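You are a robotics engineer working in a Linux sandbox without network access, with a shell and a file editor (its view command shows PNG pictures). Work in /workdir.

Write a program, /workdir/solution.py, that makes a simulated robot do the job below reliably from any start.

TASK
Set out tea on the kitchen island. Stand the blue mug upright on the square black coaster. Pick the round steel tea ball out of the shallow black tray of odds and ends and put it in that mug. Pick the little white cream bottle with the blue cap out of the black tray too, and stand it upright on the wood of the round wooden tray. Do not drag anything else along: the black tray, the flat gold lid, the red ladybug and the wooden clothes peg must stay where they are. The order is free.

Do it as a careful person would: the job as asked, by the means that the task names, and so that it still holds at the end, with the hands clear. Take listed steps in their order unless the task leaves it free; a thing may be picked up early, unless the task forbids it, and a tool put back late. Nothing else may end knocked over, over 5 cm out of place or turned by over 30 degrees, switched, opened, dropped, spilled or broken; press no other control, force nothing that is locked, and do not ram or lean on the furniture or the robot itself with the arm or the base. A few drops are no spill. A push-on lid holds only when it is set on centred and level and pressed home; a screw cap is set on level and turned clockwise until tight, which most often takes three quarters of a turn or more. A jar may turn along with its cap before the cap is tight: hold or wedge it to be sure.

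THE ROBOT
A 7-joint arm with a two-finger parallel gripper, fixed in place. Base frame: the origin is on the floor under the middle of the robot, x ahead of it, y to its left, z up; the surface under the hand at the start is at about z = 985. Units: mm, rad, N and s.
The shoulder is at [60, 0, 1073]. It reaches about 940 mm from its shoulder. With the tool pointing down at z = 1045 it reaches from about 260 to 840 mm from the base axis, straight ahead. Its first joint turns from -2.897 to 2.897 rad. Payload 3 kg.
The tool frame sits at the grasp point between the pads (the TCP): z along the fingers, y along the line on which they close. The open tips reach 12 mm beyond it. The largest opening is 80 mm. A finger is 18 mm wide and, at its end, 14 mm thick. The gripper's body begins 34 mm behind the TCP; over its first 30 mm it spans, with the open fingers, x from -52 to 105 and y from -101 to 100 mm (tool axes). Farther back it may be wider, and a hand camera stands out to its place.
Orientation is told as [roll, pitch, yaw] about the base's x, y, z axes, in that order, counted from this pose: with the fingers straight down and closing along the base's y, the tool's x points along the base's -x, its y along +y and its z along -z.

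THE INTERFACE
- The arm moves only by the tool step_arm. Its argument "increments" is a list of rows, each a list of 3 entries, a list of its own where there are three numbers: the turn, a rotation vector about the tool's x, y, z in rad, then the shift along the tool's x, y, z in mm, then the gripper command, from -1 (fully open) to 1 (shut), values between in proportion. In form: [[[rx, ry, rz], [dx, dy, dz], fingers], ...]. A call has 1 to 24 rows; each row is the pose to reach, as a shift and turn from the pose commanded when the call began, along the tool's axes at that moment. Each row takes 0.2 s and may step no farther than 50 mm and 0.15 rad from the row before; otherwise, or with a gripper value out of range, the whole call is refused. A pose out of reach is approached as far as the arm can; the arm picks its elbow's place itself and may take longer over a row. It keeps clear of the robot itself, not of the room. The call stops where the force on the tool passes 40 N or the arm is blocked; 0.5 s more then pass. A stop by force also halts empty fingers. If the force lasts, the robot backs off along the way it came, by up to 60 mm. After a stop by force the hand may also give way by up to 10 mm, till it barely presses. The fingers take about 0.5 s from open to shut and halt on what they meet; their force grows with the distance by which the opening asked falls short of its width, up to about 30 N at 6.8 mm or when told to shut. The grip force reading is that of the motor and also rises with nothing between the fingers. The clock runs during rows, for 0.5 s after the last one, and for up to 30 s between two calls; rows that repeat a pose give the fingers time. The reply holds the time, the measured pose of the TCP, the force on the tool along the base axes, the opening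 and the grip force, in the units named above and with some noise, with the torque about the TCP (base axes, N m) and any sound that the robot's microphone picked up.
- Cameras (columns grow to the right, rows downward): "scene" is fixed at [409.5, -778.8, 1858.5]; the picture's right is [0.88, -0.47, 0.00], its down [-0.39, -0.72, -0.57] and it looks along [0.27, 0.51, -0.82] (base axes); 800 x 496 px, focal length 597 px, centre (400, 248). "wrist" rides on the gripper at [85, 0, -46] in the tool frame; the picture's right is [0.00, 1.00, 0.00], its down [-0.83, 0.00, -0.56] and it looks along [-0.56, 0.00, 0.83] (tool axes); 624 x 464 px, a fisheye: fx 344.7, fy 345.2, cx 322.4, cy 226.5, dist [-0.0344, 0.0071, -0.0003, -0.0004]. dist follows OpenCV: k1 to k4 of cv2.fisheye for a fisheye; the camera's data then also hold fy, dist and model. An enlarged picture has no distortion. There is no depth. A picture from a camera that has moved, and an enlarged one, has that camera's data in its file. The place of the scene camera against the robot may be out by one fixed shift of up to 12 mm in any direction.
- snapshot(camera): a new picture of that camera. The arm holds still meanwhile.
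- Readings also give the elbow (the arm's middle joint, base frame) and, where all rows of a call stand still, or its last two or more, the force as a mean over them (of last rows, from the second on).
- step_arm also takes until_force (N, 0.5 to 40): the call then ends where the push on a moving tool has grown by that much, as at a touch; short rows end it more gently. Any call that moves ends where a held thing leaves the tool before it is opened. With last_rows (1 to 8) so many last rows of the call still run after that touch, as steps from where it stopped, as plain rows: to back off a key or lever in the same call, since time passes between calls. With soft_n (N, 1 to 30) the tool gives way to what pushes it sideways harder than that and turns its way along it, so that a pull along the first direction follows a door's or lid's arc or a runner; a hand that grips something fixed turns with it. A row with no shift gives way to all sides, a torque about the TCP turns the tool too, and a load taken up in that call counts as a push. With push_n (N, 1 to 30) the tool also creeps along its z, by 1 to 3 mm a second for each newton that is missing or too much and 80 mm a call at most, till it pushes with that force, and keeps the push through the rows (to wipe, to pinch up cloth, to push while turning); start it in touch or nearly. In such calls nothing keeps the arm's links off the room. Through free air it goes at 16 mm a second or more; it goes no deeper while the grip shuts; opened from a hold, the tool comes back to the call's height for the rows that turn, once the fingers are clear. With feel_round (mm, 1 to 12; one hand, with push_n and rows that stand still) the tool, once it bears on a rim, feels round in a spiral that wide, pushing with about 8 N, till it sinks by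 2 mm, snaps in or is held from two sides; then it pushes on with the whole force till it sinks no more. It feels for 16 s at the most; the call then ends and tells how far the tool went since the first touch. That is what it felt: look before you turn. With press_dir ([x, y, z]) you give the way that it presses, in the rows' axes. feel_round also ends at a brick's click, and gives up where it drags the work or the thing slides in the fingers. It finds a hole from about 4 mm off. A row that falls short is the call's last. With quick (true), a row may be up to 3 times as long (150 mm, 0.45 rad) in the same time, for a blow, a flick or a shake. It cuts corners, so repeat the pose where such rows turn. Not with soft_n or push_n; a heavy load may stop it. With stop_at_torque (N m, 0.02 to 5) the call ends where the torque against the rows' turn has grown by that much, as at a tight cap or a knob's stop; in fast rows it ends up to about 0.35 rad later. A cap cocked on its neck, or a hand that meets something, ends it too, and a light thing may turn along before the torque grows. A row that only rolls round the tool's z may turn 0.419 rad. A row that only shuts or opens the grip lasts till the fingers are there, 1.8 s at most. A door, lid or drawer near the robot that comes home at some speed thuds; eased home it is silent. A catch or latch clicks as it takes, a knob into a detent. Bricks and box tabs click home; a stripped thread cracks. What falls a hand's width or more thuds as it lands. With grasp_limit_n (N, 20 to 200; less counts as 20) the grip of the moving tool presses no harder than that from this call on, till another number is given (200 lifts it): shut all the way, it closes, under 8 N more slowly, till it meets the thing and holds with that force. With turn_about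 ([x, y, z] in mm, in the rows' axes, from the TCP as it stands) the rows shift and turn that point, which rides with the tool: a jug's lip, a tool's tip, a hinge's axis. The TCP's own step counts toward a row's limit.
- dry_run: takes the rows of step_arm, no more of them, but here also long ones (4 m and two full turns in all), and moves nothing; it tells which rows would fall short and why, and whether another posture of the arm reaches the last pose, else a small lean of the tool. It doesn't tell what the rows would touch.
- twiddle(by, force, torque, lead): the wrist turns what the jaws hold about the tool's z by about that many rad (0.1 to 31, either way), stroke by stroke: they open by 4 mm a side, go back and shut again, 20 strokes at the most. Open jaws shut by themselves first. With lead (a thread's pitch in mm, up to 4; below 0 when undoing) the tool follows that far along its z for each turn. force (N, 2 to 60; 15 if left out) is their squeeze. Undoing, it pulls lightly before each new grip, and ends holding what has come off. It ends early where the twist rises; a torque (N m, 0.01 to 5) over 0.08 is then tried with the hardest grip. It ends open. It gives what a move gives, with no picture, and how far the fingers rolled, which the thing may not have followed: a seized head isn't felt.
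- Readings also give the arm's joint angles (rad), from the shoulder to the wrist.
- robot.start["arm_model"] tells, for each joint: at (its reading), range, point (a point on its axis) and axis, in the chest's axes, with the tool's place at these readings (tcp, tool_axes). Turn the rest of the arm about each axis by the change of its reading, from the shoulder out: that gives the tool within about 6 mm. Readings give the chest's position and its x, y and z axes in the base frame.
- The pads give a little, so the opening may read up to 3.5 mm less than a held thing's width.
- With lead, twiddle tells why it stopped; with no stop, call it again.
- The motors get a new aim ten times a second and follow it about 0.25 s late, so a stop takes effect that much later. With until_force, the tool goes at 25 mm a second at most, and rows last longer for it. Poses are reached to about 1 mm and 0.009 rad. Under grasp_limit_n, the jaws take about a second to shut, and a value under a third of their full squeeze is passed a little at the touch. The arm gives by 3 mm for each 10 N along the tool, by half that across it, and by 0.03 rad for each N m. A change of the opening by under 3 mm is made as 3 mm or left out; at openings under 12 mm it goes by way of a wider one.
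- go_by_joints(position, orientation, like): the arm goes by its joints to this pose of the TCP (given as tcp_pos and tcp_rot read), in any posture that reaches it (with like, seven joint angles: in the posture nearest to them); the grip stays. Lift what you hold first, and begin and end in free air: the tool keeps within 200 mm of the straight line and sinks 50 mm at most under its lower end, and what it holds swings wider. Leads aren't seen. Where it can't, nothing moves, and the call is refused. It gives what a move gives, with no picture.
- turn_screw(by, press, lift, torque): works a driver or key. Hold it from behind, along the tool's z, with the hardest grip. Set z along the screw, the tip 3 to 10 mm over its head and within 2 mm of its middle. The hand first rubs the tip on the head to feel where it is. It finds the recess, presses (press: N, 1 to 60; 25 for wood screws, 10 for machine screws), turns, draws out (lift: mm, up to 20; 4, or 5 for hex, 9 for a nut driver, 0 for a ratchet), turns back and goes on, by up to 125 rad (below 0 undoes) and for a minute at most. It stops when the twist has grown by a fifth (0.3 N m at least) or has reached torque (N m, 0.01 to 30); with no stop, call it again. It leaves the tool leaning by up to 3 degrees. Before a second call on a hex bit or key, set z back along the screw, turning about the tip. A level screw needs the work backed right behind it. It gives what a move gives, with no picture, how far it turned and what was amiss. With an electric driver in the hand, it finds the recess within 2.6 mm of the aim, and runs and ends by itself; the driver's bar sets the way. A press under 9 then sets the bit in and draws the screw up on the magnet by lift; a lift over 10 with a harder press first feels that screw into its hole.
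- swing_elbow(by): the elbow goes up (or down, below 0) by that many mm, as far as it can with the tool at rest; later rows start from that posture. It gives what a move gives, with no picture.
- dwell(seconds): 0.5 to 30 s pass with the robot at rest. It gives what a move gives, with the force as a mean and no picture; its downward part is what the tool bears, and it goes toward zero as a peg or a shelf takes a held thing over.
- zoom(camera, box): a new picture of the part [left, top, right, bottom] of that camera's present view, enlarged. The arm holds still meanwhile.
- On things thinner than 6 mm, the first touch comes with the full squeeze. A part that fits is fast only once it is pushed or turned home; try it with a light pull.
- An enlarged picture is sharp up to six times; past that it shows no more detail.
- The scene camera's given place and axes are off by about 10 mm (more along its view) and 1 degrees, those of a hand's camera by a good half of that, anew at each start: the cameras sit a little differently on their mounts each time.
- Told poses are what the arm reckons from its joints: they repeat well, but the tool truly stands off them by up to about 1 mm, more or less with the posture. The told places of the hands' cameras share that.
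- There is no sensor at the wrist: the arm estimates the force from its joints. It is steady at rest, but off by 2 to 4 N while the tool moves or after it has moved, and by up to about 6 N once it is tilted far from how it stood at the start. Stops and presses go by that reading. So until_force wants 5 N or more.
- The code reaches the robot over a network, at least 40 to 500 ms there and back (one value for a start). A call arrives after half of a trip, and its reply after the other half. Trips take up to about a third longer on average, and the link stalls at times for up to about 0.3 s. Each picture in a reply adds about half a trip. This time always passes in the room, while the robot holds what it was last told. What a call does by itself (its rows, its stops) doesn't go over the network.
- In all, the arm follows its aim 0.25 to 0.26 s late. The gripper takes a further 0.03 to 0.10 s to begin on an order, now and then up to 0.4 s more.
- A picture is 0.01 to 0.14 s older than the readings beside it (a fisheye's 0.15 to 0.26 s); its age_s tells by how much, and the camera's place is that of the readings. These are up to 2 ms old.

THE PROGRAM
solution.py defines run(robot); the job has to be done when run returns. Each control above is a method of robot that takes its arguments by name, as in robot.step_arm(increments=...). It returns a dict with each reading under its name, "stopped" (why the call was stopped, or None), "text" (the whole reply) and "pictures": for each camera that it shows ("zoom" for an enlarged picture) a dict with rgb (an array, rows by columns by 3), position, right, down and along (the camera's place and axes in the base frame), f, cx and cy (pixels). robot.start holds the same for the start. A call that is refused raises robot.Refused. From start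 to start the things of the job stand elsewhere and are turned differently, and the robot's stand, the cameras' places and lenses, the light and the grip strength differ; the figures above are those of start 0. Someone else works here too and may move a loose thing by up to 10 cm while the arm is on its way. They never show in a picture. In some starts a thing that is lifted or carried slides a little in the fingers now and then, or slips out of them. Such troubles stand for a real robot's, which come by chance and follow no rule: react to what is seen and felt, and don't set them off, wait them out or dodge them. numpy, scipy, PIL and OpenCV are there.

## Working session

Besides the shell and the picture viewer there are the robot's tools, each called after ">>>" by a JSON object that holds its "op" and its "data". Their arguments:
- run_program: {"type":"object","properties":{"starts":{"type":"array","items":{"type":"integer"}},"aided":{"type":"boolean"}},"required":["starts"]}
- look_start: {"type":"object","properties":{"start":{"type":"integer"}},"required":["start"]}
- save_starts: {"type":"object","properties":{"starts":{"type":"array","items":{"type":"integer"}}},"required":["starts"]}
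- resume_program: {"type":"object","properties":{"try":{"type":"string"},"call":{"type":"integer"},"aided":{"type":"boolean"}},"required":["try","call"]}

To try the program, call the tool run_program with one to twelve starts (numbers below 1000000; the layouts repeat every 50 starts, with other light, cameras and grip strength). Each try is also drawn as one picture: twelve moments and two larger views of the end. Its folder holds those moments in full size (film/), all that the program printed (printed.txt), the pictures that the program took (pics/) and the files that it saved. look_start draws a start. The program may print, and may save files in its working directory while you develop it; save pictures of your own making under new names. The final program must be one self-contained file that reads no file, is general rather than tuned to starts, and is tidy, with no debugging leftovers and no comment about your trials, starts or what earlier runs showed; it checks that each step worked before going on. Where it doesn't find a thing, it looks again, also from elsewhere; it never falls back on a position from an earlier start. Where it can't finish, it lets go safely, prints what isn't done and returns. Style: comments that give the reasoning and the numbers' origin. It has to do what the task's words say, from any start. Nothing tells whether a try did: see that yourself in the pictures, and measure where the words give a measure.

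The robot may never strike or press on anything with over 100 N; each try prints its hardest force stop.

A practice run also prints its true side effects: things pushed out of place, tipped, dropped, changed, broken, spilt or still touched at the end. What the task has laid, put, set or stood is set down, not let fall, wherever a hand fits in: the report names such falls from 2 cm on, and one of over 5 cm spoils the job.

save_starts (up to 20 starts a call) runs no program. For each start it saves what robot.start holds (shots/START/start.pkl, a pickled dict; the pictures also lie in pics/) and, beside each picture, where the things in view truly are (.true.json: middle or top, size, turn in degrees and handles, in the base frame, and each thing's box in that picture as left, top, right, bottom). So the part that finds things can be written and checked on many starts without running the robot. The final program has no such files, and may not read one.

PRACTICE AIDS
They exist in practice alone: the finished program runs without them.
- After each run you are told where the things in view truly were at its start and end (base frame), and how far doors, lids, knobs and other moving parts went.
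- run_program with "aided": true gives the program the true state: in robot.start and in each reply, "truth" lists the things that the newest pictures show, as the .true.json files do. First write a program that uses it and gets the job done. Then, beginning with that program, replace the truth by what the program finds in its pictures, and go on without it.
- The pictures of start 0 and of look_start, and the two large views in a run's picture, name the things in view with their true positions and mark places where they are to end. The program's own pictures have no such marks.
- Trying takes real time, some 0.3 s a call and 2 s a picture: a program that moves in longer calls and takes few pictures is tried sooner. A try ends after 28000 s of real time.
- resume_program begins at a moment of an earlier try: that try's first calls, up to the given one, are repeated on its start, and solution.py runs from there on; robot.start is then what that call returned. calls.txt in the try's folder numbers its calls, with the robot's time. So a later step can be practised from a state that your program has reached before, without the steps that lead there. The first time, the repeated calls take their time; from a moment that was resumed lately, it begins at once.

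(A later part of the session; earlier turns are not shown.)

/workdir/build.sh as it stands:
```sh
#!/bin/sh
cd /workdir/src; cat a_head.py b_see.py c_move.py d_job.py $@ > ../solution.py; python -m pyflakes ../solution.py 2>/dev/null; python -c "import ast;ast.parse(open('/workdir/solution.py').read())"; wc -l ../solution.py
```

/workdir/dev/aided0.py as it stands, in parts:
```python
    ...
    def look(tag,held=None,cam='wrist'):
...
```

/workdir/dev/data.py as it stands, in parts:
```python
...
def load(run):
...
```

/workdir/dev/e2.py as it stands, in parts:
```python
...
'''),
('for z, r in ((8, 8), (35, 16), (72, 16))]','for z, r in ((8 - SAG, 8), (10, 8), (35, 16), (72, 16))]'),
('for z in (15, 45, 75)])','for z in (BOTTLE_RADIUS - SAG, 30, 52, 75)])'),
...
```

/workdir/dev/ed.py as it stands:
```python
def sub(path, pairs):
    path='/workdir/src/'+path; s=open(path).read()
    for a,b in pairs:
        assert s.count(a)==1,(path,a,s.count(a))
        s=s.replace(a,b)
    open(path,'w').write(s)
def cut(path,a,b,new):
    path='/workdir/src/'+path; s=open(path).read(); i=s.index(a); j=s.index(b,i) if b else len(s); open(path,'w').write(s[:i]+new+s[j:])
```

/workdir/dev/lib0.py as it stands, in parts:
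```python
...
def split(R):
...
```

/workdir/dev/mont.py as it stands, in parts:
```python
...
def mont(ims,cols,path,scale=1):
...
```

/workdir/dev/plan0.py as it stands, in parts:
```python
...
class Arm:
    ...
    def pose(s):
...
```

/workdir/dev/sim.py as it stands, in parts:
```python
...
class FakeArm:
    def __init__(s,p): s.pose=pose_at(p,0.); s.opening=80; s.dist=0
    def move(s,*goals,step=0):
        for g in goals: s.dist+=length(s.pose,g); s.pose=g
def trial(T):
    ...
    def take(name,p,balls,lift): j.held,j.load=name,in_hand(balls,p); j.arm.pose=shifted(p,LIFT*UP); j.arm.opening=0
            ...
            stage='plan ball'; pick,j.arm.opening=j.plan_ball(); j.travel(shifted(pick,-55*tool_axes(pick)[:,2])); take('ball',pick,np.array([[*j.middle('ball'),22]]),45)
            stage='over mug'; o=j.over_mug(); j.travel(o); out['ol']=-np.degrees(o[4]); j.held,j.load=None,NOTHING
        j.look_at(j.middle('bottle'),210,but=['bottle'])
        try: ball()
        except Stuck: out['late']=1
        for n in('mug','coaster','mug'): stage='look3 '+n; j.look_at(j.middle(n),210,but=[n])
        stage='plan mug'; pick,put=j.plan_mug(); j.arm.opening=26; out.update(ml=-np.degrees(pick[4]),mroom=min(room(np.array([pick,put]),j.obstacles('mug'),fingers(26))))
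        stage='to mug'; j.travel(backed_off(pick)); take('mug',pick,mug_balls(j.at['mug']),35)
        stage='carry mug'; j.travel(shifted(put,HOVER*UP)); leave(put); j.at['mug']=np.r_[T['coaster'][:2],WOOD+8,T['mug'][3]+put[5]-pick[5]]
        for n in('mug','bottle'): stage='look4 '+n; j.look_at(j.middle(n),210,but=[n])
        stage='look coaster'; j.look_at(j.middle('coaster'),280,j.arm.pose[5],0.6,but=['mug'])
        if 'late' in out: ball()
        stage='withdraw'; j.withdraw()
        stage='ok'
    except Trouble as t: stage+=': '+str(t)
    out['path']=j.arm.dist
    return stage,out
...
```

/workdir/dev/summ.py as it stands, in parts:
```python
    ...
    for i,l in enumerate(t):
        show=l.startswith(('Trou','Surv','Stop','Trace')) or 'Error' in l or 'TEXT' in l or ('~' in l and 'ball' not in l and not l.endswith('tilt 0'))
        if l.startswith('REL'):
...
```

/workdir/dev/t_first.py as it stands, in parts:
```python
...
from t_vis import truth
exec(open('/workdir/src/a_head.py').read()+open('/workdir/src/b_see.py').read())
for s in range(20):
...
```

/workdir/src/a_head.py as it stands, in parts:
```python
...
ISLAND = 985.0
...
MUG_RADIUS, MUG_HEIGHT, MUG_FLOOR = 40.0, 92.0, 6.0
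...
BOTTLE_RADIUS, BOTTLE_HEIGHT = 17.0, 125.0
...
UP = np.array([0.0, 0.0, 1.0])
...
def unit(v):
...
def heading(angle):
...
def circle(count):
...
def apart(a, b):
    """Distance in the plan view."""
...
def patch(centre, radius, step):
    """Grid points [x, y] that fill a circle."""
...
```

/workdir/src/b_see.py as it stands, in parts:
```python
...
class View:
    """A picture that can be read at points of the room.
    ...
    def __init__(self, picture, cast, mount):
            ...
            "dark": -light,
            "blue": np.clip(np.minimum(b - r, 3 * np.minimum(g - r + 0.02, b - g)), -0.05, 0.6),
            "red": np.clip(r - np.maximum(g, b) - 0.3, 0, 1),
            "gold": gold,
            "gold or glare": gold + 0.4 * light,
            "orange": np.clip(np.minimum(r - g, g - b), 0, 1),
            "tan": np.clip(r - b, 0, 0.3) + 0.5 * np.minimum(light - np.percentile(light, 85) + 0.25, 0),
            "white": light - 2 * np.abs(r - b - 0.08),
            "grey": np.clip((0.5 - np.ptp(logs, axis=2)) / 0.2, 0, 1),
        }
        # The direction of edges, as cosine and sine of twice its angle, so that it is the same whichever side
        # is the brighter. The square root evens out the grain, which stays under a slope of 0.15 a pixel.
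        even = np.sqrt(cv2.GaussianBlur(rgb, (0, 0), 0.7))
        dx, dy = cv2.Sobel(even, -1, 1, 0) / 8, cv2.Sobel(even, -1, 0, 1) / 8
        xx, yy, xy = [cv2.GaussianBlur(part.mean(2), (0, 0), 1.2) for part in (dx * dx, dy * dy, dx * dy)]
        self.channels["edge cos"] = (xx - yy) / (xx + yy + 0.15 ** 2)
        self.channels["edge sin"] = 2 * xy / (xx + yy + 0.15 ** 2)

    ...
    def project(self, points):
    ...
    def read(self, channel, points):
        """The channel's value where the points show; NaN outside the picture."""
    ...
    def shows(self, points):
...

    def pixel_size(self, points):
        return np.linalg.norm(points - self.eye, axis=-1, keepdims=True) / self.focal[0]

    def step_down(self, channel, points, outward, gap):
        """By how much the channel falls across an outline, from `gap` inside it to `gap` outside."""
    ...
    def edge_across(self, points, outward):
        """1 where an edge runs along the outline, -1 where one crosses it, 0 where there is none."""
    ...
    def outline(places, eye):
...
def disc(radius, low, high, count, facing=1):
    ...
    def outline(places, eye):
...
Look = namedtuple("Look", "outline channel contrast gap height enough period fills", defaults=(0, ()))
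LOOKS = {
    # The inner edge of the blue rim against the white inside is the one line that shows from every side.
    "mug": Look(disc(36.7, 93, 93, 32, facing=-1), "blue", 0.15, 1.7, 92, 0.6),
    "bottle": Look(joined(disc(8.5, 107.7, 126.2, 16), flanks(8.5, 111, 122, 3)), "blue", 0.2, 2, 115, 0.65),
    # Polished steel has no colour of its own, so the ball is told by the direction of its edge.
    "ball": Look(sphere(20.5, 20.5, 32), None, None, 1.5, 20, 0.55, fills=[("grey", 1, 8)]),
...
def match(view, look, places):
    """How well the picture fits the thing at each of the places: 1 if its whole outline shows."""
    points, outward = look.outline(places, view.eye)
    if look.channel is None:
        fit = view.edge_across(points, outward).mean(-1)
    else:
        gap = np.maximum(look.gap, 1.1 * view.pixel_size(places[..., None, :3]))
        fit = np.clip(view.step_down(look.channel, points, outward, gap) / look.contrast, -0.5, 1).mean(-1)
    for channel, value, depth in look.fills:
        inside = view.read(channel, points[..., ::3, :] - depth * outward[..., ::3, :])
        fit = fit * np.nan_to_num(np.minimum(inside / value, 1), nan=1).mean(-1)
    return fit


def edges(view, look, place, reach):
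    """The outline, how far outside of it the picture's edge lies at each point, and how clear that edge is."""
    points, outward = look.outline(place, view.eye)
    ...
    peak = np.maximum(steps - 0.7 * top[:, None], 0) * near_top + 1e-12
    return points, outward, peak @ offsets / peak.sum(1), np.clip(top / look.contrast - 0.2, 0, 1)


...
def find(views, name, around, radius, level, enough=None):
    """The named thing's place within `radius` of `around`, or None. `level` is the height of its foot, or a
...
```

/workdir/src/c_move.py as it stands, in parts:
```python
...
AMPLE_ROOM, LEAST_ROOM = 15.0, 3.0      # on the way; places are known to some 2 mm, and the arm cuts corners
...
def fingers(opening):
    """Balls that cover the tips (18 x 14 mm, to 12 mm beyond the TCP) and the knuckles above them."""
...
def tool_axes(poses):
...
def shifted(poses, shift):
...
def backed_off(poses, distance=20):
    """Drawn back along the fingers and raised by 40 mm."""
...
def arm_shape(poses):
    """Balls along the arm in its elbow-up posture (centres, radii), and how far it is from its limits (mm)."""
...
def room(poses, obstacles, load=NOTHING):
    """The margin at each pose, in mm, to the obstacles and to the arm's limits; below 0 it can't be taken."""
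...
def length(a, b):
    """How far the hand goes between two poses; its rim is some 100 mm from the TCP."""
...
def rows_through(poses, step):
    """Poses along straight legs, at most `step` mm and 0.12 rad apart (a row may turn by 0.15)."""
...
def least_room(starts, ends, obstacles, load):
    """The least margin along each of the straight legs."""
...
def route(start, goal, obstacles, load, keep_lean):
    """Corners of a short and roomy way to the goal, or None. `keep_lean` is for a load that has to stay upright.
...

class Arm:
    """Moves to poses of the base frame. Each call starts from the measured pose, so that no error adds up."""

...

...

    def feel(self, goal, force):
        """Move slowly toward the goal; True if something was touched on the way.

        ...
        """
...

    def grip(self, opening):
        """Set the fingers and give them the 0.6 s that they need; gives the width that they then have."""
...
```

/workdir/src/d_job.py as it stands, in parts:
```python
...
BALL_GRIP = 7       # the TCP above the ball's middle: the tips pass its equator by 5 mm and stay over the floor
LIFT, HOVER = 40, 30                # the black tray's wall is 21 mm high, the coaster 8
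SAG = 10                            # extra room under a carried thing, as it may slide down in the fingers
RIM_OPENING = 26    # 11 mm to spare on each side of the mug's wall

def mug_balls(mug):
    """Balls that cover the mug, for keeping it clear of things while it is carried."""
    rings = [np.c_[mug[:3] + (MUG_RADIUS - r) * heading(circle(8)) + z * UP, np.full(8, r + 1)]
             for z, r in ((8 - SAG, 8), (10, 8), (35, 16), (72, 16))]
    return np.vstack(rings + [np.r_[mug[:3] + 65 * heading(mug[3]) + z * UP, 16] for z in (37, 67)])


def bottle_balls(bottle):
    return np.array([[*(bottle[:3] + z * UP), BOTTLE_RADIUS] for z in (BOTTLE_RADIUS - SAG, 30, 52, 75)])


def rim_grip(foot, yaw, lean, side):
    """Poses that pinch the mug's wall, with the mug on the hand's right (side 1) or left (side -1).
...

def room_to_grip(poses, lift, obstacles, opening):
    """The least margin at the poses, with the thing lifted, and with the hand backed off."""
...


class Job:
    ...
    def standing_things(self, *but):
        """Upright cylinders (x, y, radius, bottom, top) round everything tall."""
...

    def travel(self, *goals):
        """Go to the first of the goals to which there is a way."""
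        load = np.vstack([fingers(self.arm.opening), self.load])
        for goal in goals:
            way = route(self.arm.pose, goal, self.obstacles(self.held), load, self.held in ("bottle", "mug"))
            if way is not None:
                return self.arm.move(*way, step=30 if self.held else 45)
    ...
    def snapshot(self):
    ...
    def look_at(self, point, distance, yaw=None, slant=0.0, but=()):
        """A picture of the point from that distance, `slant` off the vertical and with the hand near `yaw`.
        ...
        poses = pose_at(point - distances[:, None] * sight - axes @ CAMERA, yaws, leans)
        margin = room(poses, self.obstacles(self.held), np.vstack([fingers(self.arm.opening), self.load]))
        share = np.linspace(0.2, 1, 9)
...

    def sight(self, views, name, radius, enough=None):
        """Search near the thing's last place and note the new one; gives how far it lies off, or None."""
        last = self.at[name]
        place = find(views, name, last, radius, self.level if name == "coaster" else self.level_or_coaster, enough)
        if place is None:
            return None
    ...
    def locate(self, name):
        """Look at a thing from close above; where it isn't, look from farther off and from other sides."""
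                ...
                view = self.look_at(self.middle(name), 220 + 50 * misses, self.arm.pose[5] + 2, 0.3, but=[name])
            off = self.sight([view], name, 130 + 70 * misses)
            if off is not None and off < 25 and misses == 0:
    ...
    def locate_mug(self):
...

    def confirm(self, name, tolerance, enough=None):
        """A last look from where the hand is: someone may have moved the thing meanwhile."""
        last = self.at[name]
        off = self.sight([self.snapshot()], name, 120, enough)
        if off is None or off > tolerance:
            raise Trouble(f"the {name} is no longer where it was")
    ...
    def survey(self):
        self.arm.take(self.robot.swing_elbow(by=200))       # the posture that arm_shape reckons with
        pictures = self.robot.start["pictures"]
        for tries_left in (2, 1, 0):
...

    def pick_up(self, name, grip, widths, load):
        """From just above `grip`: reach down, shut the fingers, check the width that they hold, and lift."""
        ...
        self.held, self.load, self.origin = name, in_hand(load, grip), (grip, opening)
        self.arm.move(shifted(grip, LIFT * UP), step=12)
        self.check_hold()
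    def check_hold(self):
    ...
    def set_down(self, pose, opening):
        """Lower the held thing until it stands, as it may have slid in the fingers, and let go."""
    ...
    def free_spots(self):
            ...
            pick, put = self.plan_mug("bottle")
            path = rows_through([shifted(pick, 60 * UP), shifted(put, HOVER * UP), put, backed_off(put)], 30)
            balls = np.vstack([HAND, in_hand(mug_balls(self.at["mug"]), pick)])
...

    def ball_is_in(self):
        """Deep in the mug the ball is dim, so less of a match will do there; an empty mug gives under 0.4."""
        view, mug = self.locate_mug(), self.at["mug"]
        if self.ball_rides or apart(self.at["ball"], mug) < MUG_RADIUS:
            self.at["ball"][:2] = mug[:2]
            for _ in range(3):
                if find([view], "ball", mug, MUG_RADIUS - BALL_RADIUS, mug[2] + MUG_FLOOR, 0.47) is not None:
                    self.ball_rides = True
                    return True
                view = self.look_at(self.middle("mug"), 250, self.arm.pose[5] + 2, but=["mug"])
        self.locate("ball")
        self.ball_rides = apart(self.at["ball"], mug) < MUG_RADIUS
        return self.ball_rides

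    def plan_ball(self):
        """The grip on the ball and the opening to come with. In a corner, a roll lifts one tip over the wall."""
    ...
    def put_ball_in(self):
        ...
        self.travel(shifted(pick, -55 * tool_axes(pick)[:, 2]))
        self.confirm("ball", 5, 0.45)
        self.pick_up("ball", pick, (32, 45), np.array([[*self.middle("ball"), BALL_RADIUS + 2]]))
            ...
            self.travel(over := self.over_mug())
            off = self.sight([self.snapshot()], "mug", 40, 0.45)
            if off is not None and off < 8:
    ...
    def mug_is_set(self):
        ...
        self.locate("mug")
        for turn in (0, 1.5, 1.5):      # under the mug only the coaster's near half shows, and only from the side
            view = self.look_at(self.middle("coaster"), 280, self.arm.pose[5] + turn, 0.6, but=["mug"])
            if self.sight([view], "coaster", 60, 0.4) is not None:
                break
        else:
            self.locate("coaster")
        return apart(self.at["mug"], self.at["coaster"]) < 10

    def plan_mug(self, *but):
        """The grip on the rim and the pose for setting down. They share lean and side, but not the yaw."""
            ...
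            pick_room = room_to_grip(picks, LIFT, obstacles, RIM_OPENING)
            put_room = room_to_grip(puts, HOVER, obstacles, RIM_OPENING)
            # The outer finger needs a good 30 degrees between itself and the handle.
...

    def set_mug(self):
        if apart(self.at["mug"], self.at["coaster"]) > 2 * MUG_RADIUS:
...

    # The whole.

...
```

```bash
cd /workdir/dev; cat > e3.py <<'E'
from ed import *
sub('b_see.py',[
('''        self.channels["edge cos"] =''','''        self.channels["slope"] = np.sqrt(xx + yy)
        self.channels["edge cos"] ='''),
('''            "grey": np.clip((0.5 - np.ptp(logs, axis=2)) / 0.2, 0, 1),
''','''            "grey": np.clip((0.5 - np.ptp(logs, axis=2)) / 0.2, 0, 1),
            "open": np.ones_like(light),
'''),
('''    def pixel_size(self''','''    def hide(self, cylinders):
        """Mark what lies behind these upright cylinders (x, y, radius, bottom, top) as out of sight."""
        for x, y, radius, *ends in cylinders:
            rings = np.vstack([[x, y, z] + (radius + 3) * heading(circle(24)) for z in ends])
            cv2.fillConvexPoly(self.channels["open"], cv2.convexHull(self.project(rings).astype(np.int32)), 0)

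    def open(self, points):
        return np.nan_to_num(self.read("open", points), nan=1)

    def pixel_size(self'''),
('''    """How well the picture fits the thing at each of the places: 1 if its whole outline shows."""
    points, outward = look.outline(places, view.eye)
    if look.channel is None:
        fit = view.edge_across(points, outward).mean(-1)
    else:
        gap = np.maximum(look.gap, 1.1 * view.pixel_size(places[..., None, :3]))
        fit = np.clip(view.step_down(look.channel, points, outward, gap) / look.contrast, -0.5, 1).mean(-1)
''','''    """How well the picture fits the thing at each of the places: 1 if its whole outline shows.

    What is known to be hidden doesn't count against it, but more than one side of a square has to show.
    """
    points, outward = look.outline(places, view.eye)
    if look.channel is None:
        fits = view.edge_across(points, outward)
    else:
        gap = np.maximum(look.gap, 1.1 * view.pixel_size(places[..., None, :3]))
        fits = np.clip(view.step_down(look.channel, points, outward, gap) / look.contrast, -0.5, 1)
    in_sight = view.open(points)
    fit = (fits * in_sight).mean(-1) / np.maximum(in_sight.mean(-1), 0.42)
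'''),
('''    return points, outward, peak @ offsets / peak.sum(1), np.clip(top / look.contrast - 0.2, 0, 1)''',
'''    clarity = np.clip(top / look.contrast - 0.2, 0, 1) * view.open(points)
    return points, outward, peak @ offsets / peak.sum(1), clarity'''),
('''    "bottle": Look(joined''','''    "held mug": Look(disc(39, 1, 92, 48), "blue", 0.15, 2.5, 46, 0),
    "bottle": Look(joined'''),
])
open('/workdir/src/b_see.py','a').write('''def holds_ball(view, mug):
    """In its own shadow the ball's outline is weak, but it fills the mug's plain floor with detail: the mean
    slope there is 0.19 or more with it, and 0.13 at the most, from glare, without it."""
    floor = patch(mug, 24, 1)
    return view.read("slope", np.c_[floor, np.full(len(floor), mug[2] + MUG_FLOOR)]).mean() > 0.16


def sag(view, mug):
    """How far below its reckoned place the mug hangs in the fingers."""
    drops = np.arange(-4, 28, 2)
    return drops[match(view, LOOKS["held mug"], mug - drops[:, None] * np.r_[UP, 0]).argmax()]


''')
sub('c_move.py',[
('''class Arm:''','''def level_route(start, goal, obstacles, load):
    """Corners of a way that goes round things instead of over them, or None."""
    middle = (start + goal) / 2
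    corners = patch(middle, 320, 40)
    corners = np.c_[corners, np.tile(middle[2:], (len(corners), 1))]
    margins = np.minimum(least_room(start, corners, obstacles, load), least_room(corners, goal, obstacles, load))
    best = np.argmax(np.minimum(margins, AMPLE_ROOM) - 0.03 * (length(start, corners) + length(corners, goal)))
    return [corners[best], goal] if margins[best] > LEAST_ROOM else None


class Arm:'''),
('''    def feel(self''','''    def raise_elbow(self):
        """Left to itself the elbow drifts sideways and down, out of the posture that arm_shape reckons with."""
        if self.readings["elbow"][2] < arm_shape(self.pose[None])[0][0, -1, 2] - 15:
            self.take(self.robot.swing_elbow(by=200))

    def feel(self'''),
])
sub('d_job.py',[
('''LIFT, HOVER = 40, 30                # the black tray's wall is 21 mm high, the coaster 8
SAG = 10                            # extra room under a carried thing, as it may slide down in the fingers
''','''LIFT, HOVER = 42, 30                # the black tray's wall is 21 mm high, the coaster 8
SKIM = 20           # the mug's height over what it crosses: less than the fingers reach into it
'''),
('for z, r in ((8 - SAG, 8), (10, 8), (35, 16), (72, 16))]','for z, r in ((8, 8), (35, 16), (72, 16))]'),
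('''    return np.array([[*(bottle[:3] + z * UP), BOTTLE_RADIUS] for z in (BOTTLE_RADIUS - SAG, 30, 52, 75)])''',
'''    """They reach 5 mm under its foot; with the usual margin, that leaves room for a slide of 20 mm."""
    return np.array([[*(bottle[:3] + z * UP), BOTTLE_RADIUS] for z in (BOTTLE_RADIUS - 5, 33, 54, 75)])'''),
('''        load = np.vstack([fingers(self.arm.opening), self.load])
        for goal in goals:
            way = route(self.arm.pose, goal, self.obstacles(self.held), load, self.held in ("bottle", "mug"))
''','''        if not self.held:
            self.arm.raise_elbow()
        for goal in goals:
            way = route(self.arm.pose, goal, self.obstacles(self.held), self.burden(), self.held in ("bottle", "mug"))
'''),
('''    def travel(self''','''    def burden(self):
        return np.vstack([fingers(self.arm.opening), self.load])

    def travel(self'''),
('room(poses, self.obstacles(self.held), np.vstack([fingers(self.arm.opening), self.load]))','room(poses, self.obstacles(self.held), self.burden())'),
('''        last = self.at[name]
        place = find(views, name, last, radius, self.level if name == "coaster" else self.level_or_coaster, enough)
''','''        last, level = self.at[name], self.level_or_coaster
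        if name == "coaster":       # the mug may stand on it
            level = self.level
            view.hide(self.standing_things("vase"))
        place = find([view], name, last, radius, level, enough)
'''),
('def sight(self, views, name','def sight(self, view, name'),
('self.sight([view], name, 130','self.sight(view, name, 130'),
('''    def confirm(self, name, tolerance, enough=None):
        """A last look from where the hand is: someone may have moved the thing meanwhile."""
        last = self.at[name]
        off = self.sight([self.snapshot()], name, 120, enough)
''','''    def confirm(self, name, tolerance):
        """A last look from where the hand is: someone may have moved the thing meanwhile. The view is not the
        best, so a poor match will do if it is at the right place."""
        last = self.at[name]
        off = self.sight(self.snapshot(), name, 120, 0.4)
'''),
('self.confirm("ball", 5, 0.45)','self.confirm("ball", 5)'),
('self.sight([self.snapshot()], "mug", 40, 0.45)','self.sight(self.snapshot(), "mug", 40, 0.45)'),
('''        self.arm.take(self.robot.swing_elbow(by=200))       # the posture that arm_shape reckons with
''',''),
('def pick_up(self, name, grip, widths, load):','def pick_up(self, name, grip, widths, load, lift=LIFT):'),
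('self.arm.move(shifted(grip, LIFT * UP), step=12)','self.arm.move(shifted(grip, lift * UP), step=12)'),
('''            path = rows_through([shifted(pick, 60 * UP), shifted(put, HOVER * UP), put''','''            path = rows_through([shifted(pick, 60 * UP), shifted(put, SKIM * UP), put'''),
('put_room = room_to_grip(puts, HOVER, obstacles, RIM_OPENING)','put_room = room_to_grip(puts, SKIM, obstacles, RIM_OPENING)'),
])
cut('d_job.py','    def ball_is_in(self):','    def plan_ball','''    def ball_is_in(self):
        view, mug = self.locate_mug(), self.at["mug"]
        if self.ball_rides or apart(self.at["ball"], mug) < MUG_RADIUS:
            self.at["ball"][:2] = mug[:2]
            self.ball_rides = holds_ball(view, mug) or holds_ball(
                self.look_at(self.middle("mug"), 210, self.arm.pose[5] + 2, but=["mug"]), mug)
        if not self.ball_rides:
            self.locate("ball")
            self.ball_rides = apart(self.at["ball"], mug) < MUG_RADIUS
        return self.ball_rides

''')
cut('d_job.py','        for turn in (0, 1.5, 1.5):','        else:\n            self.locate("coaster")','''        for turn in (0, 1.5, 1.5):      # under the mug only the coaster's near half shows, and only from the side
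            view = self.look_at(self.middle("coaster"), 280, self.arm.pose[5] + turn, 0.6, but=["mug"])
            if self.sight(view, "coaster", 90) is not None:
                break
''')
cut('d_job.py','    def set_mug(self):','    # The whole.','''    def skim_to_wood(self, put):
        """Carry the mug low over the island to the edge of the wooden tray, where there is such a way.

        Should it slide on the way, it then comes to stand before it is out of the fingers.
        """
        obstacles, stops = self.obstacles("mug"), patch(put, 200, 10)
        stops = np.c_[stops, np.tile(np.r_[self.arm.pose[2], put[3:]], (len(stops), 1))]
        margins = room(stops, obstacles, self.burden())
        stop = stops[np.argmin(apart(stops, put) - 20 * np.minimum(margins, AMPLE_ROOM))]
        if way := level_route(self.arm.pose, stop, obstacles, self.burden()):
            self.arm.move(*way, step=30)

    def set_mug(self):
        if apart(self.at["mug"], self.at["coaster"]) > 2 * MUG_RADIUS:
            self.locate("coaster")
        self.locate_mug()
        mug, (pick, put) = self.at["mug"], self.plan_mug()
        self.arm.opening = RIM_OPENING
        self.travel(backed_off(pick))
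        self.confirm("mug", 8)
        self.pick_up("mug", pick, (2, 11), mug_balls(mug), SKIM)
        if mug[2] == ISLAND:
            self.skim_to_wood(put)
        self.check_hold()
        if sag(self.snapshot(), carried(mug, pick, self.arm.pose)) > 8:     # held well, it hangs within 4 mm
            print("The mug has slid in the fingers; taking it anew.")
            put = np.r_[self.arm.pose[:2], pick[2], self.arm.pose[3:]]
        else:
            self.travel(shifted(put, SKIM * UP))
        self.set_down(put, RIM_OPENING)
        self.at["mug"] = carried(mug, pick, put)

''')
sub('d_job.py',[('''def room_to_grip(''','''def carried(place, grip, pose):
    """Where an upright thing that was gripped at its place is once the hand has gone on to `pose`."""
    foot = pose[:3] + tool_axes(pose) @ tool_axes(grip).T @ (place[:3] - grip[:3])
    return np.r_[foot, place[3] + pose[5] - grip[5]]


def room_to_grip(''')])
E
python e3.py; cd ..; ./build.sh z_dev.py; cat > dev/t_co.py <<'E'
import sys,glob,re; sys.argv=['x']
exec(open('sim.py').read().split("class FakeArm")[0])
R=[]
for d in sorted(glob.glob('/workdir/runs/01[589]_*')):
    for i,(tag,pic,T,mount,cast,at) in enumerate(pickle.load(open(d+'/log.pkl','rb'))):
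        if tag.startswith('look_at<mug_is_set') and i<60: R.append((d[-11:],i,pic,T,mount,cast,at))
def one(x):
    n,i,pic,T,mount,cast,at=x; j=Job.__new__(Job); j.at=at; j.vase_doubt=0; v=View(pic,cast,mount); j.sight(v,'coaster',90,-9)
    return match(v,LOOKS['coaster'],j.at['coaster']),apart(j.at['coaster'],T['coaster']),n,i
from multiprocessing import Pool
with Pool() as p: S=p.map(one,R)
print(len(S)); print(' | '.join('%.2f %.1f %s#%d'%s for s in sorted(S)[:12])); print(' | '.join('%.2f %.1f %s#%d'%s for s in sorted(S,key=lambda s:-s[1])[:6]))
E
cd dev; OMP_NUM_THREADS=1 python t_co.py
```

```text
1322 ../solution.py
57
0.52 0.9 019_start58#26 | 0.52 0.9 019_start58#32 | 0.55 1.1 018_start18#29 | 0.57 1.0 018_start15#29 | 0.59 0.6 /018_start3#31 | 0.59 1.7 018_start18#25 | 0.60 0.4 019_start58#39 | 0.60 0.5 019_start58#43 | 0.60 0.6 019_start63#45 | 0.60 0.7 019_start63#25 | 0.60 0.7 019_start63#41 | 0.60 0.8 /015_start3#20
0.97 7.4 019_start58#54 | 0.96 5.6 019_start58#58 | 1.00 2.0 /015_start9#22 | 1.00 1.8 /019_start9#25 | 0.59 1.7 018_start18#25 | 0.97 1.7 019_start52#31
```

```bash
cd /workdir/dev; cat > t_co2.py <<'E'
import sys,glob,re; sys.argv=['x']
exec(open('sim.py').read().split("class FakeArm")[0])
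from mont import mont
ims=[]
for d,i in(('019_start58',26),('018_start18',29),('018_start15',29),('019_start63',25),('019_start58',25),('019_start52',31)):
    tag,pic,T,mount,cast,at=pickle.load(open('/workdir/runs/'+d+'/log.pkl','rb'))[i]
    j=Job.__new__(Job); j.at=at; j.vase_doubt=0; v=View(pic,cast,mount); j.sight(v,'coaster',90,-9)
    im=(pic['rgb']*(0.6+0.4*v.channels['open'][...,None])).astype(np.uint8); P,o=LOOKS['coaster'].outline(j.at['coaster'],v.eye)
    for p,w in zip(v.project(P),v.open(P)): cv2.circle(im,tuple(p.astype(int)),1,(0,255,0) if w>.5 else (255,0,0),-1)
    c=v.project(j.at['coaster'][:3]+30*UP); ims.append(cv2.resize(cv2.getRectSubPix(im,(240,240),tuple(map(float,c))),None,fx=1.5,fy=1.5))
mont(ims,3,'m1.png')
E
python t_co2.py
```

```text
(no output)
```

View /workdir/dev/m1.png

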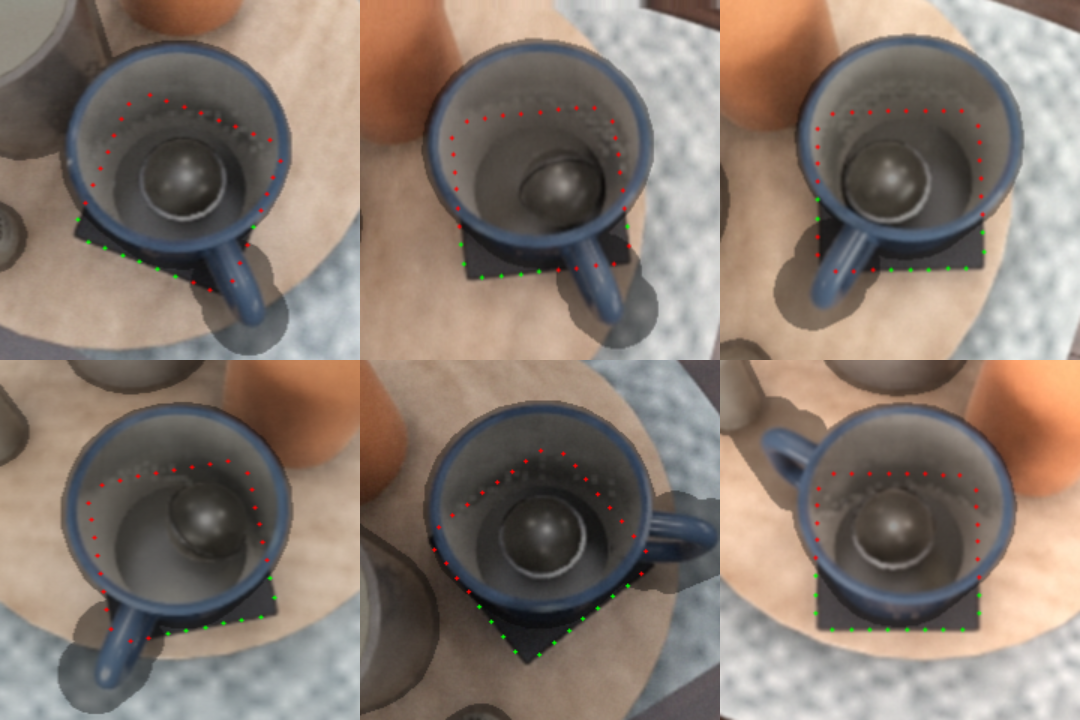

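```bash
cd /workdir/dev; cat > e4.py <<'E'
from ed import *
sub('d_job.py',[('''        for turn in (0, 1.5, 1.5):      # under the mug only the coaster's near half shows, and only from the side
''','''        for turn in (0, 1.5, 1.5):      # under the mug only about one side of the coaster shows
'''),('self.sight(view, "coaster", 90) is','self.sight(view, "coaster", 90, 0.45) is')])
sub('b_see.py',[('''    What is known to be hidden doesn't count against it, but more than one side of a square has to show.
''','''    What is known to be hidden doesn't count against it, as long as some two fifths of the outline are left.
''')])
s=open('sim.py').read()
s=s.replace("    def move(s,*goals,step=0):","    def raise_elbow(s): pass\n    def move(s,*goals,step=0):")
s=s.replace("stage='carry mug'; j.travel(shifted(put,HOVER*UP));","stage='carry mug'; j.arm.pose=shifted(pick,SKIM*UP); d0=j.arm.dist; j.skim_to_wood(put); out.update(skim=j.arm.dist-d0,left=apart(j.arm.pose,put)); w=route(j.arm.pose,shifted(put,SKIM*UP),j.obstacles('mug'),j.burden(),True); out['top']=max(p[2] for p in w)-pick[2] if w else -1; j.travel(shifted(put,SKIM*UP));")
open('sim.py','w').write(s)
E
python e4.py; OMP_NUM_THREADS=1 python sim.py 0 20 | sed 's/vz.*ml/ml/' | cut -c1-130; cd ..; ./build.sh z_dev.py
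```

```text
0 ok yaw -49 d co 775 mug 830 ml 20 mroom 32 skim 320 left 148 top 59 path 8294 cpu 8.1
1 ok yaw -4 d co 719 mug 853 ml 27 mroom 35 skim 434 left 122 top 60 path 10241 cpu 8.5
2 ok yaw 41 d co 604 mug 613 ml 20 mroom 33 skim 115 left 121 top 60 path 8058 cpu 7.9
3 ok yaw 41 d co 722 mug 774 ml 20 mroom 33 skim 198 left 121 top 60 path 8641 cpu 7.9
4 ok yaw -4 d co 629 mug 771 ml 20 mroom 32 skim 312 left 136 top 59 path 9114 cpu 7.8
5 ok yaw 41 d co 725 mug 756 ml 20 mroom 32 skim 357 left 148 top 59 path 9497 cpu 7.7
6 ok yaw 41 d co 610 mug 606 ml 20 mroom 32 skim 387 left 122 top 60 path 9116 cpu 7.6
7 ok yaw -4 d co 577 mug 585 ml 20 mroom 32 skim 339 left 121 top 60 path 8061 cpu 7.7
8 ok yaw 41 d co 648 mug 639 ml 10 mroom 26 skim 550 left 139 top 60 path 8424 cpu 7.6
9 ok yaw 41 d co 582 mug 882 ml 34 mroom 37 skim 601 left 121 top 60 path 11351 cpu 8.3
10 ok yaw 41 d co 845 mug 888 ml 34 mroom 28 skim 193 left 120 top 60 path 8320 cpu 8.3
11 ok yaw -4 d co 708 mug 699 ml 20 mroom 32 skim 485 left 121 top 60 path 9080 cpu 7.6
12 ok yaw -4 d co 553 mug 818 ml 20 mroom 32 skim 521 left 149 top 59 path 9901 cpu 7.8
13 ok yaw 41 d co 674 mug 749 ml 20 mroom 32 skim 273 left 121 top 60 path 8589 cpu 7.7
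14 ok yaw -49 d co 697 mug 468 ml 20 mroom 33 skim 307 left 121 top 60 path 9148 cpu 8.0
15 ok yaw 41 d co 721 mug 684 ml 20 mroom 32 skim 142 left 121 top 60 path 7294 cpu 7.8
16 ok yaw -139 d co 592 mug 341 ml 34 mroom 15 skim 885 left 150 top 60 path 13173 cpu 10.1
17 ok yaw -4 d co 554 mug 799 ml 20 mroom 32 skim 345 left 120 top 60 path 9151 cpu 7.9
18 ok yaw -4 d co 683 mug 898 ml 40 mroom 31 skim 367 left 117 top 60 path 9798 cpu 8.5
19 ok yaw -4 d co 587 mug 894 ml 40 mroom 28 skim 374 left 117 top 60 path 10379 cpu 8.5
20 of 20
1322 ../solution.py
```

>>> {"op": "run_program", "data": {"starts": [58,60,15,16,63,54], "aided": true}}

```text
start 58: the program ran to its end; ended at 181 s after 89 calls; force stops 0; side effects: none; picture: runs/023_start58/film.png
truly, at the start (base frame, mm): mug middle [624.0, 283.0, 1031.0], turned -86.0 degrees; slate coaster middle [247.0, 620.0, 1020.0], turned -42.0 degrees; tea ball middle [429.0, 330.0, 1009.0], turned 45.0 degrees; miniature bottle middle [480.0, 395.0, 1051.0], turned 45.0 degrees; wooden turntable tray middle [238.0, 706.0, 1002.0], turned 41.0 degrees; canning lid middle [385.0, 286.0, 990.0], turned 45.0 degrees; ladybug magnet middle [437.0, 378.0, 998.0], turned 45.0 degrees; clothes peg middle [496.0, 340.0, 994.0], turned 45.0 degrees; black drip tray middle [429.0, 330.0, 997.0], turned 45.0 degrees
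truly, at the end (base frame, mm): mug middle [247.0, 601.0, 1070.0], turned -86.0 degrees; slate coaster middle [247.0, 620.0, 1020.0], turned -42.0 degrees; tea ball middle [245.0, 621.0, 1050.0], turned 30.0 degrees; miniature bottle middle [137.0, 635.0, 1078.0], turned 106.0 degrees; wooden turntable tray middle [238.0, 706.0, 1002.0], turned 41.0 degrees; canning lid middle [385.0, 286.0, 990.0], turned 45.0 degrees; ladybug magnet middle [437.0, 378.0, 998.0], turned 45.0 degrees; clothes peg middle [496.0, 340.0, 994.0], turned 45.0 degrees; black drip tray middle [429.0, 330.0, 997.0], turned 45.0 degrees; dried flower bunch middle [294.0, 748.0, 1182.0], turned 41.0 degrees; jar candle middle [189.0, 716.0, 1063.0], turned 41.0 degrees; orange vase middle [294.0, 748.0, 1107.0], turned 41.0 degrees; woven place mat middle [259.0, 697.0, 986.0], turned 41.0 degrees

start 60: the program ran to its end; ended at 210 s after 95 calls; force stops 0; side effects: none; picture: runs/023_start60/film.png
truly, at the start (base frame, mm): mug middle [576.0, 703.0, 1031.0], turned -90.0 degrees; slate coaster middle [336.0, 798.0, 1020.0], turned 61.0 degrees; tea ball middle [443.0, 485.0, 1009.0], turned 45.0 degrees; miniature bottle middle [494.0, 551.0, 1051.0], turned 45.0 degrees; wooden turntable tray middle [252.0, 861.0, 1002.0], turned 41.0 degrees; canning lid middle [399.0, 441.0, 990.0], turned 45.0 degrees; ladybug magnet middle [451.0, 533.0, 998.0], turned 45.0 degrees; clothes peg middle [510.0, 496.0, 994.0], turned 45.0 degrees; black drip tray middle [443.0, 485.0, 997.0], turned 45.0 degrees
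truly, at the end (base frame, mm): mug middle [345.0, 784.0, 1070.0], turned -66.0 degrees; slate coaster middle [336.0, 798.0, 1020.0], turned 61.0 degrees; miniature bottle middle [173.0, 791.0, 1078.0], turned -45.0 degrees; wooden turntable tray middle [252.0, 861.0, 1002.0], turned 41.0 degrees; canning lid middle [399.0, 441.0, 990.0], turned 45.0 degrees; ladybug magnet middle [451.0, 533.0, 998.0], turned 45.0 degrees; clothes peg middle [510.0, 496.0, 994.0], turned 45.0 degrees; black drip tray middle [443.0, 485.0, 997.0], turned 45.0 degrees

start 15: the program ran to its end; ended at 240 s after 95 calls; force stops 0; side effects: none; picture: runs/023_start15/film.png
truly, at the start (base frame, mm): mug middle [416.0, 563.0, 1031.0], turned -147.0 degrees; slate coaster middle [209.0, 705.0, 1020.0], turned 61.0 degrees; tea ball middle [315.0, 392.0, 1009.0], turned 45.0 degrees; miniature bottle middle [367.0, 457.0, 1051.0], turned 45.0 degrees; wooden turntable tray middle [125.0, 768.0, 1002.0], turned 41.0 degrees; canning lid middle [272.0, 348.0, 990.0], turned 45.0 degrees; ladybug magnet middle [324.0, 440.0, 998.0], turned 45.0 degrees; clothes peg middle [383.0, 402.0, 994.0], turned 45.0 degrees; black drip tray middle [315.0, 392.0, 997.0], turned 45.0 degrees; dried flower bunch middle [181.0, 810.0, 1182.0], turned 41.0 degrees
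truly, at the end (base frame, mm): mug middle [198.0, 701.0, 1070.0], turned -148.0 degrees; slate coaster middle [209.0, 705.0, 1020.0], turned 61.0 degrees; miniature bottle middle [74.0, 666.0, 1078.0], turned 115.0 degrees; wooden turntable tray middle [125.0, 768.0, 1002.0], turned 41.0 degrees; canning lid middle [272.0, 348.0, 990.0], turned 45.0 degrees; ladybug magnet middle [324.0, 440.0, 998.0], turned 45.0 degrees; clothes peg middle [383.0, 402.0, 994.0], turned 45.0 degrees; black drip tray middle [315.0, 392.0, 997.0], turned 45.0 degrees; dried flower bunch middle [181.0, 810.0, 1182.0], turned 41.0 degrees

start 16: the program ran to its end; ended at 231 s after 99 calls; force stops 0; side effects: none; picture: runs/023_start16/film.png
truly, at the start (base frame, mm): mug middle [144.0, 347.0, 1031.0], turned 108.0 degrees; slate coaster middle [610.0, 220.0, 1020.0], turned -119.0 degrees; tea ball middle [504.0, 532.0, 1009.0], turned -135.0 degrees; miniature bottle middle [453.0, 467.0, 1051.0], turned -135.0 degrees; wooden turntable tray middle [695.0, 156.0, 1002.0], turned -139.0 degrees; canning lid middle [548.0, 576.0, 990.0], turned -135.0 degrees; ladybug magnet middle [496.0, 484.0, 998.0], turned -135.0 degrees; clothes peg middle [437.0, 522.0, 994.0], turned -135.0 degrees; black drip tray middle [504.0, 532.0, 997.0], turned -135.0 degrees
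truly, at the end (base frame, mm): mug middle [614.0, 239.0, 1070.0], turned 79.0 degrees; slate coaster middle [611.0, 219.0, 1020.0], turned -119.0 degrees; tea ball middle [611.0, 221.0, 1050.0], turned -154.0 degrees; miniature bottle middle [736.0, 268.0, 1078.0], turned 175.0 degrees; wooden turntable tray middle [695.0, 156.0, 1002.0], turned -139.0 degrees; canning lid middle [548.0, 576.0, 990.0], turned -135.0 degrees; ladybug magnet middle [496.0, 484.0, 998.0], turned -135.0 degrees; clothes peg middle [437.0, 522.0, 994.0], turned -135.0 degrees; black drip tray middle [504.0, 532.0, 997.0], turned -135.0 degrees; dried flower bunch middle [638.0, 114.0, 1182.0], turned -139.0 degrees; orange vase middle [638.0, 114.0, 1107.0], turned -139.0 degrees; woven place mat middle [674.0, 165.0, 986.0], turned -139.0 degrees; jar candle middle [743.0, 146.0, 1063.0], turned -139.0 degrees
truly, parts that move: right island drawer slides from 0 (shut) to 360 (open) mm: 0 at the start, 0 to 0 on the way, 0 at the end; left island drawer slides from 0 (shut) to 360 (open) mm: 0 at the start, 0 to 0 on the way, 0 at the end

start 63: the program ran to its end; ended at 222 s after 91 calls; force stops 0; side effects: none; picture: runs/023_start63/film.png
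truly, at the start (base frame, mm): mug middle [731.0, 332.0, 1031.0], turned -65.0 degrees; slate coaster middle [408.0, 577.0, 1020.0], turned 61.0 degrees; tea ball middle [514.0, 264.0, 1009.0], turned 45.0 degrees; miniature bottle middle [566.0, 330.0, 1051.0], turned 45.0 degrees; wooden turntable tray middle [324.0, 640.0, 1002.0], turned 41.0 degrees; canning lid middle [470.0, 220.0, 990.0], turned 45.0 degrees; ladybug magnet middle [523.0, 312.0, 998.0], turned 45.0 degrees; clothes peg middle [581.0, 274.0, 994.0], turned 45.0 degrees; black drip tray middle [514.0, 264.0, 997.0], turned 45.0 degrees
truly, at the end (base frame, mm): mug middle [416.0, 559.0, 1070.0], turned -65.0 degrees; slate coaster middle [408.0, 577.0, 1020.0], turned 61.0 degrees; miniature bottle middle [275.0, 540.0, 1078.0], turned -115.0 degrees; wooden turntable tray middle [324.0, 640.0, 1002.0], turned 41.0 degrees; canning lid middle [470.0, 220.0, 990.0], turned 45.0 degrees; ladybug magnet middle [523.0, 312.0, 998.0], turned 45.0 degrees; clothes peg middle [581.0, 274.0, 994.0], turned 45.0 degrees; black drip tray middle [514.0, 264.0, 997.0], turned 45.0 degrees; dried flower bunch middle [380.0, 682.0, 1182.0], turned 41.0 degrees; jar candle middle [275.0, 651.0, 1063.0], turned 41.0 degrees; orange vase middle [380.0, 682.0, 1107.0], turned 41.0 degrees; woven place mat middle [344.0, 631.0, 986.0], turned 41.0 degrees

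start 54: the program ran to its end; ended at 210 s after 92 calls; force stops 0; side effects: none; picture: runs/023_start54/film.png
truly, at the start (base frame, mm): mug middle [821.0, 71.0, 1031.0], turned 115.0 degrees; slate coaster middle [596.0, 329.0, 1020.0], turned 16.0 degrees; tea ball middle [450.0, 33.0, 1009.0], turned 0.0 degrees; miniature bottle middle [533.0, 43.0, 1051.0], turned 0.0 degrees; wooden turntable tray middle [581.0, 434.0, 1002.0], turned -4.0 degrees; canning lid middle [388.0, 33.0, 990.0], turned 0.0 degrees; ladybug magnet middle [490.0, 61.0, 998.0], turned 0.0 degrees; clothes peg middle [505.0, -7.0, 994.0], turned 0.0 degrees; black drip tray middle [450.0, 33.0, 997.0], turned 0.0 degrees
truly, at the end (base frame, mm): mug middle [588.0, 346.0, 1070.0], turned 116.0 degrees; slate coaster middle [596.0, 330.0, 1020.0], turned 16.0 degrees; tea ball middle [607.0, 341.0, 1052.0], turned -23.0 degrees; miniature bottle middle [477.0, 395.0, 1078.0], turned -130.0 degrees; wooden turntable tray middle [581.0, 434.0, 1002.0], turned -4.0 degrees; canning lid middle [388.0, 33.0, 990.0], turned 0.0 degrees; ladybug magnet middle [490.0, 61.0, 998.0], turned 0.0 degrees; clothes peg middle [505.0, -7.0, 994.0], turned 0.0 degrees; black drip tray middle [450.0, 33.0, 997.0], turned 0.0 degrees; dried flower bunch middle [651.0, 424.0, 1182.0], turned -4.0 degrees; jar candle middle [554.0, 476.0, 1063.0], turned -4.0 degrees; orange vase middle [651.0, 424.0, 1107.0], turned -4.0 degrees; woven place mat middle [590.0, 413.0, 986.0], turned -4.0 degrees
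truly, parts that move: right island drawer slides from 0 (shut) to 360 (open) mm: 0 at the start, 0 to 0 on the way, 0 at the end
```

```bash
cd /workdir; sed -i "s/show=l.startswith(('Trou',/show=l.startswith(('The ','Trou',/" dev/summ.py; python dev/summ.py 023
```

```text
023_start15 pics 33 mug 8.4 tilt 0 z 1024 | ball 11 z 4 | bottle r 114 z 1016 tilt 0 | vase 1 candle 2 ['Tea is set out.']
          ~ mug [-114.   85.    6.] z 991.0 tilt 6
       REL #26 mug hover lean 20 w 5.3 [ 2. -2.  7.] tilt 6
023_start16 pics 35 mug 1.1 tilt 0 z 1024 | ball 1 z 6 | bottle r 119 z 1016 tilt 0 | vase 1 ['Tea is set out.']
          ~ mug [382. -20.  16.] z 1001.0 tilt 2
023_start54 pics 31 mug 1.6 tilt 0 z 1024 | ball 16 z 8 | bottle r 111 z 1016 tilt 0 | vase 1 candle 4 ['Tea is set out.']
          ~ mug [-304.  157.   17.] z 1002.0 tilt 2
023_start58 pics 31 mug 1.4 tilt 0 z 1024 | ball 1 z 6 | bottle r 123 z 1016 tilt 0 | vase 2 candle 2 ['Tea is set out.']
          ~ mug [-308.  198.   19.] z 1004.0 tilt 2
023_start60 pics 32 mug 4.0 tilt 0 z 1024 | ball 11 z 4 | bottle r 106 z 1016 tilt 0 | vase 2 candle 1 ['Tea is set out.']
          ~ mug [-124.   38.    2.] z 987.0 tilt 3
       REL #25 mug hover lean 34 w 6.2 [10. -1. 17.] tilt 2
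023_start63 pics 31 mug 0.4 tilt 0 z 1024 | ball 15 z 8 | bottle r 111 z 1016 tilt 0 | vase 1 candle 1 ['Tea is set out.']
          ~ mug [-206.  176.   18.] z 1003.0 tilt 1
```

```bash
cd /workdir/dev; cat > t_sag2.py <<'E'
import sys,glob,re; sys.argv=['x']
exec(open('sim.py').read().split("class FakeArm")[0])
from mont import mont
ims=[]
for d in sorted(glob.glob('/workdir/runs/023_*')):
    for i,(tag,pic,T,mount,cast,at) in enumerate(pickle.load(open(d+'/log.pkl','rb'))):
        if not tag.startswith('set_mug'): continue
        v=View(pic,cast,mount)
        r,dn,al=v.told_axes; y=r; x=-0.83*dn-0.56*al; z=np.cross(x,y); x,z=unit(x),unit(z)
        tcp=v.told_eye-85*x+46*z; yaw=np.arctan2(y[1],y[0])-np.pi/2; lean=np.arcsin(z@heading(yaw))
        side=np.sign(np.cross(heading(yaw),tcp-T['mug'][:3])[2]); foot=tcp-rim_grip(np.zeros(3),yaw,lean,side)[:3]
        drops=np.arange(-4,28,2.); P=np.c_[foot-drops[:,None]*UP,0*drops]; f=match(v,LOOKS['held mug'],P)
        print(d[-7:],'true',(T['mug'][:3]-foot).round(),T['mug'][4],f.round(2))
        im=pic['rgb'].copy()
        for p in v.project(LOOKS['held mug'].outline(P[2],v.eye)[0]): cv2.circle(im,tuple(p.astype(int)),2,(0,255,0),-1)
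        for p in v.project(LOOKS['held mug'].outline(P[10],v.eye)[0]): cv2.circle(im,tuple(p.astype(int)),2,(255,0,0),-1)
        ims.append(cv2.resize(im,None,fx=.8,fy=.8))
mont(ims,3,'m1.png')
E
python t_sag2.py
```

```text
start15 true [  2.   5. -16.] 6.0 [0.3  0.41 0.52 0.61 0.64 0.44 0.34 0.26 0.14 0.14 0.15 0.16 0.12 0.06
 0.03 0.01]
start16 true [-2. -1. -6.] 2.0 [0.36 0.38 0.55 0.36 0.13 0.05 0.07 0.12 0.14 0.17 0.19 0.21 0.21 0.19
 0.18 0.18]
start54 true [ 3. -2. -6.] 2.0 [0.4  0.36 0.37 0.37 0.35 0.16 0.07 0.04 0.07 0.1  0.09 0.12 0.1  0.08
 0.07 0.04]
start58 true [-0.  1. -5.] 2.0 [0.23 0.23 0.32 0.46 0.47 0.35 0.23 0.16 0.15 0.15 0.17 0.19 0.19 0.21
 0.18 0.19]
start60 true [  0.   5. -21.] 3.0 [ 0.14  0.12  0.15  0.17  0.23  0.46  0.64  0.64  0.6   0.58  0.27  0.1
  0.02  0.02 -0.01  0.04]
start63 true [ 0.  0. -4.] 1.0 [0.27 0.3  0.29 0.26 0.25 0.09 0.16 0.19 0.25 0.24 0.19 0.1  0.07 0.06
 0.08 0.08]
```

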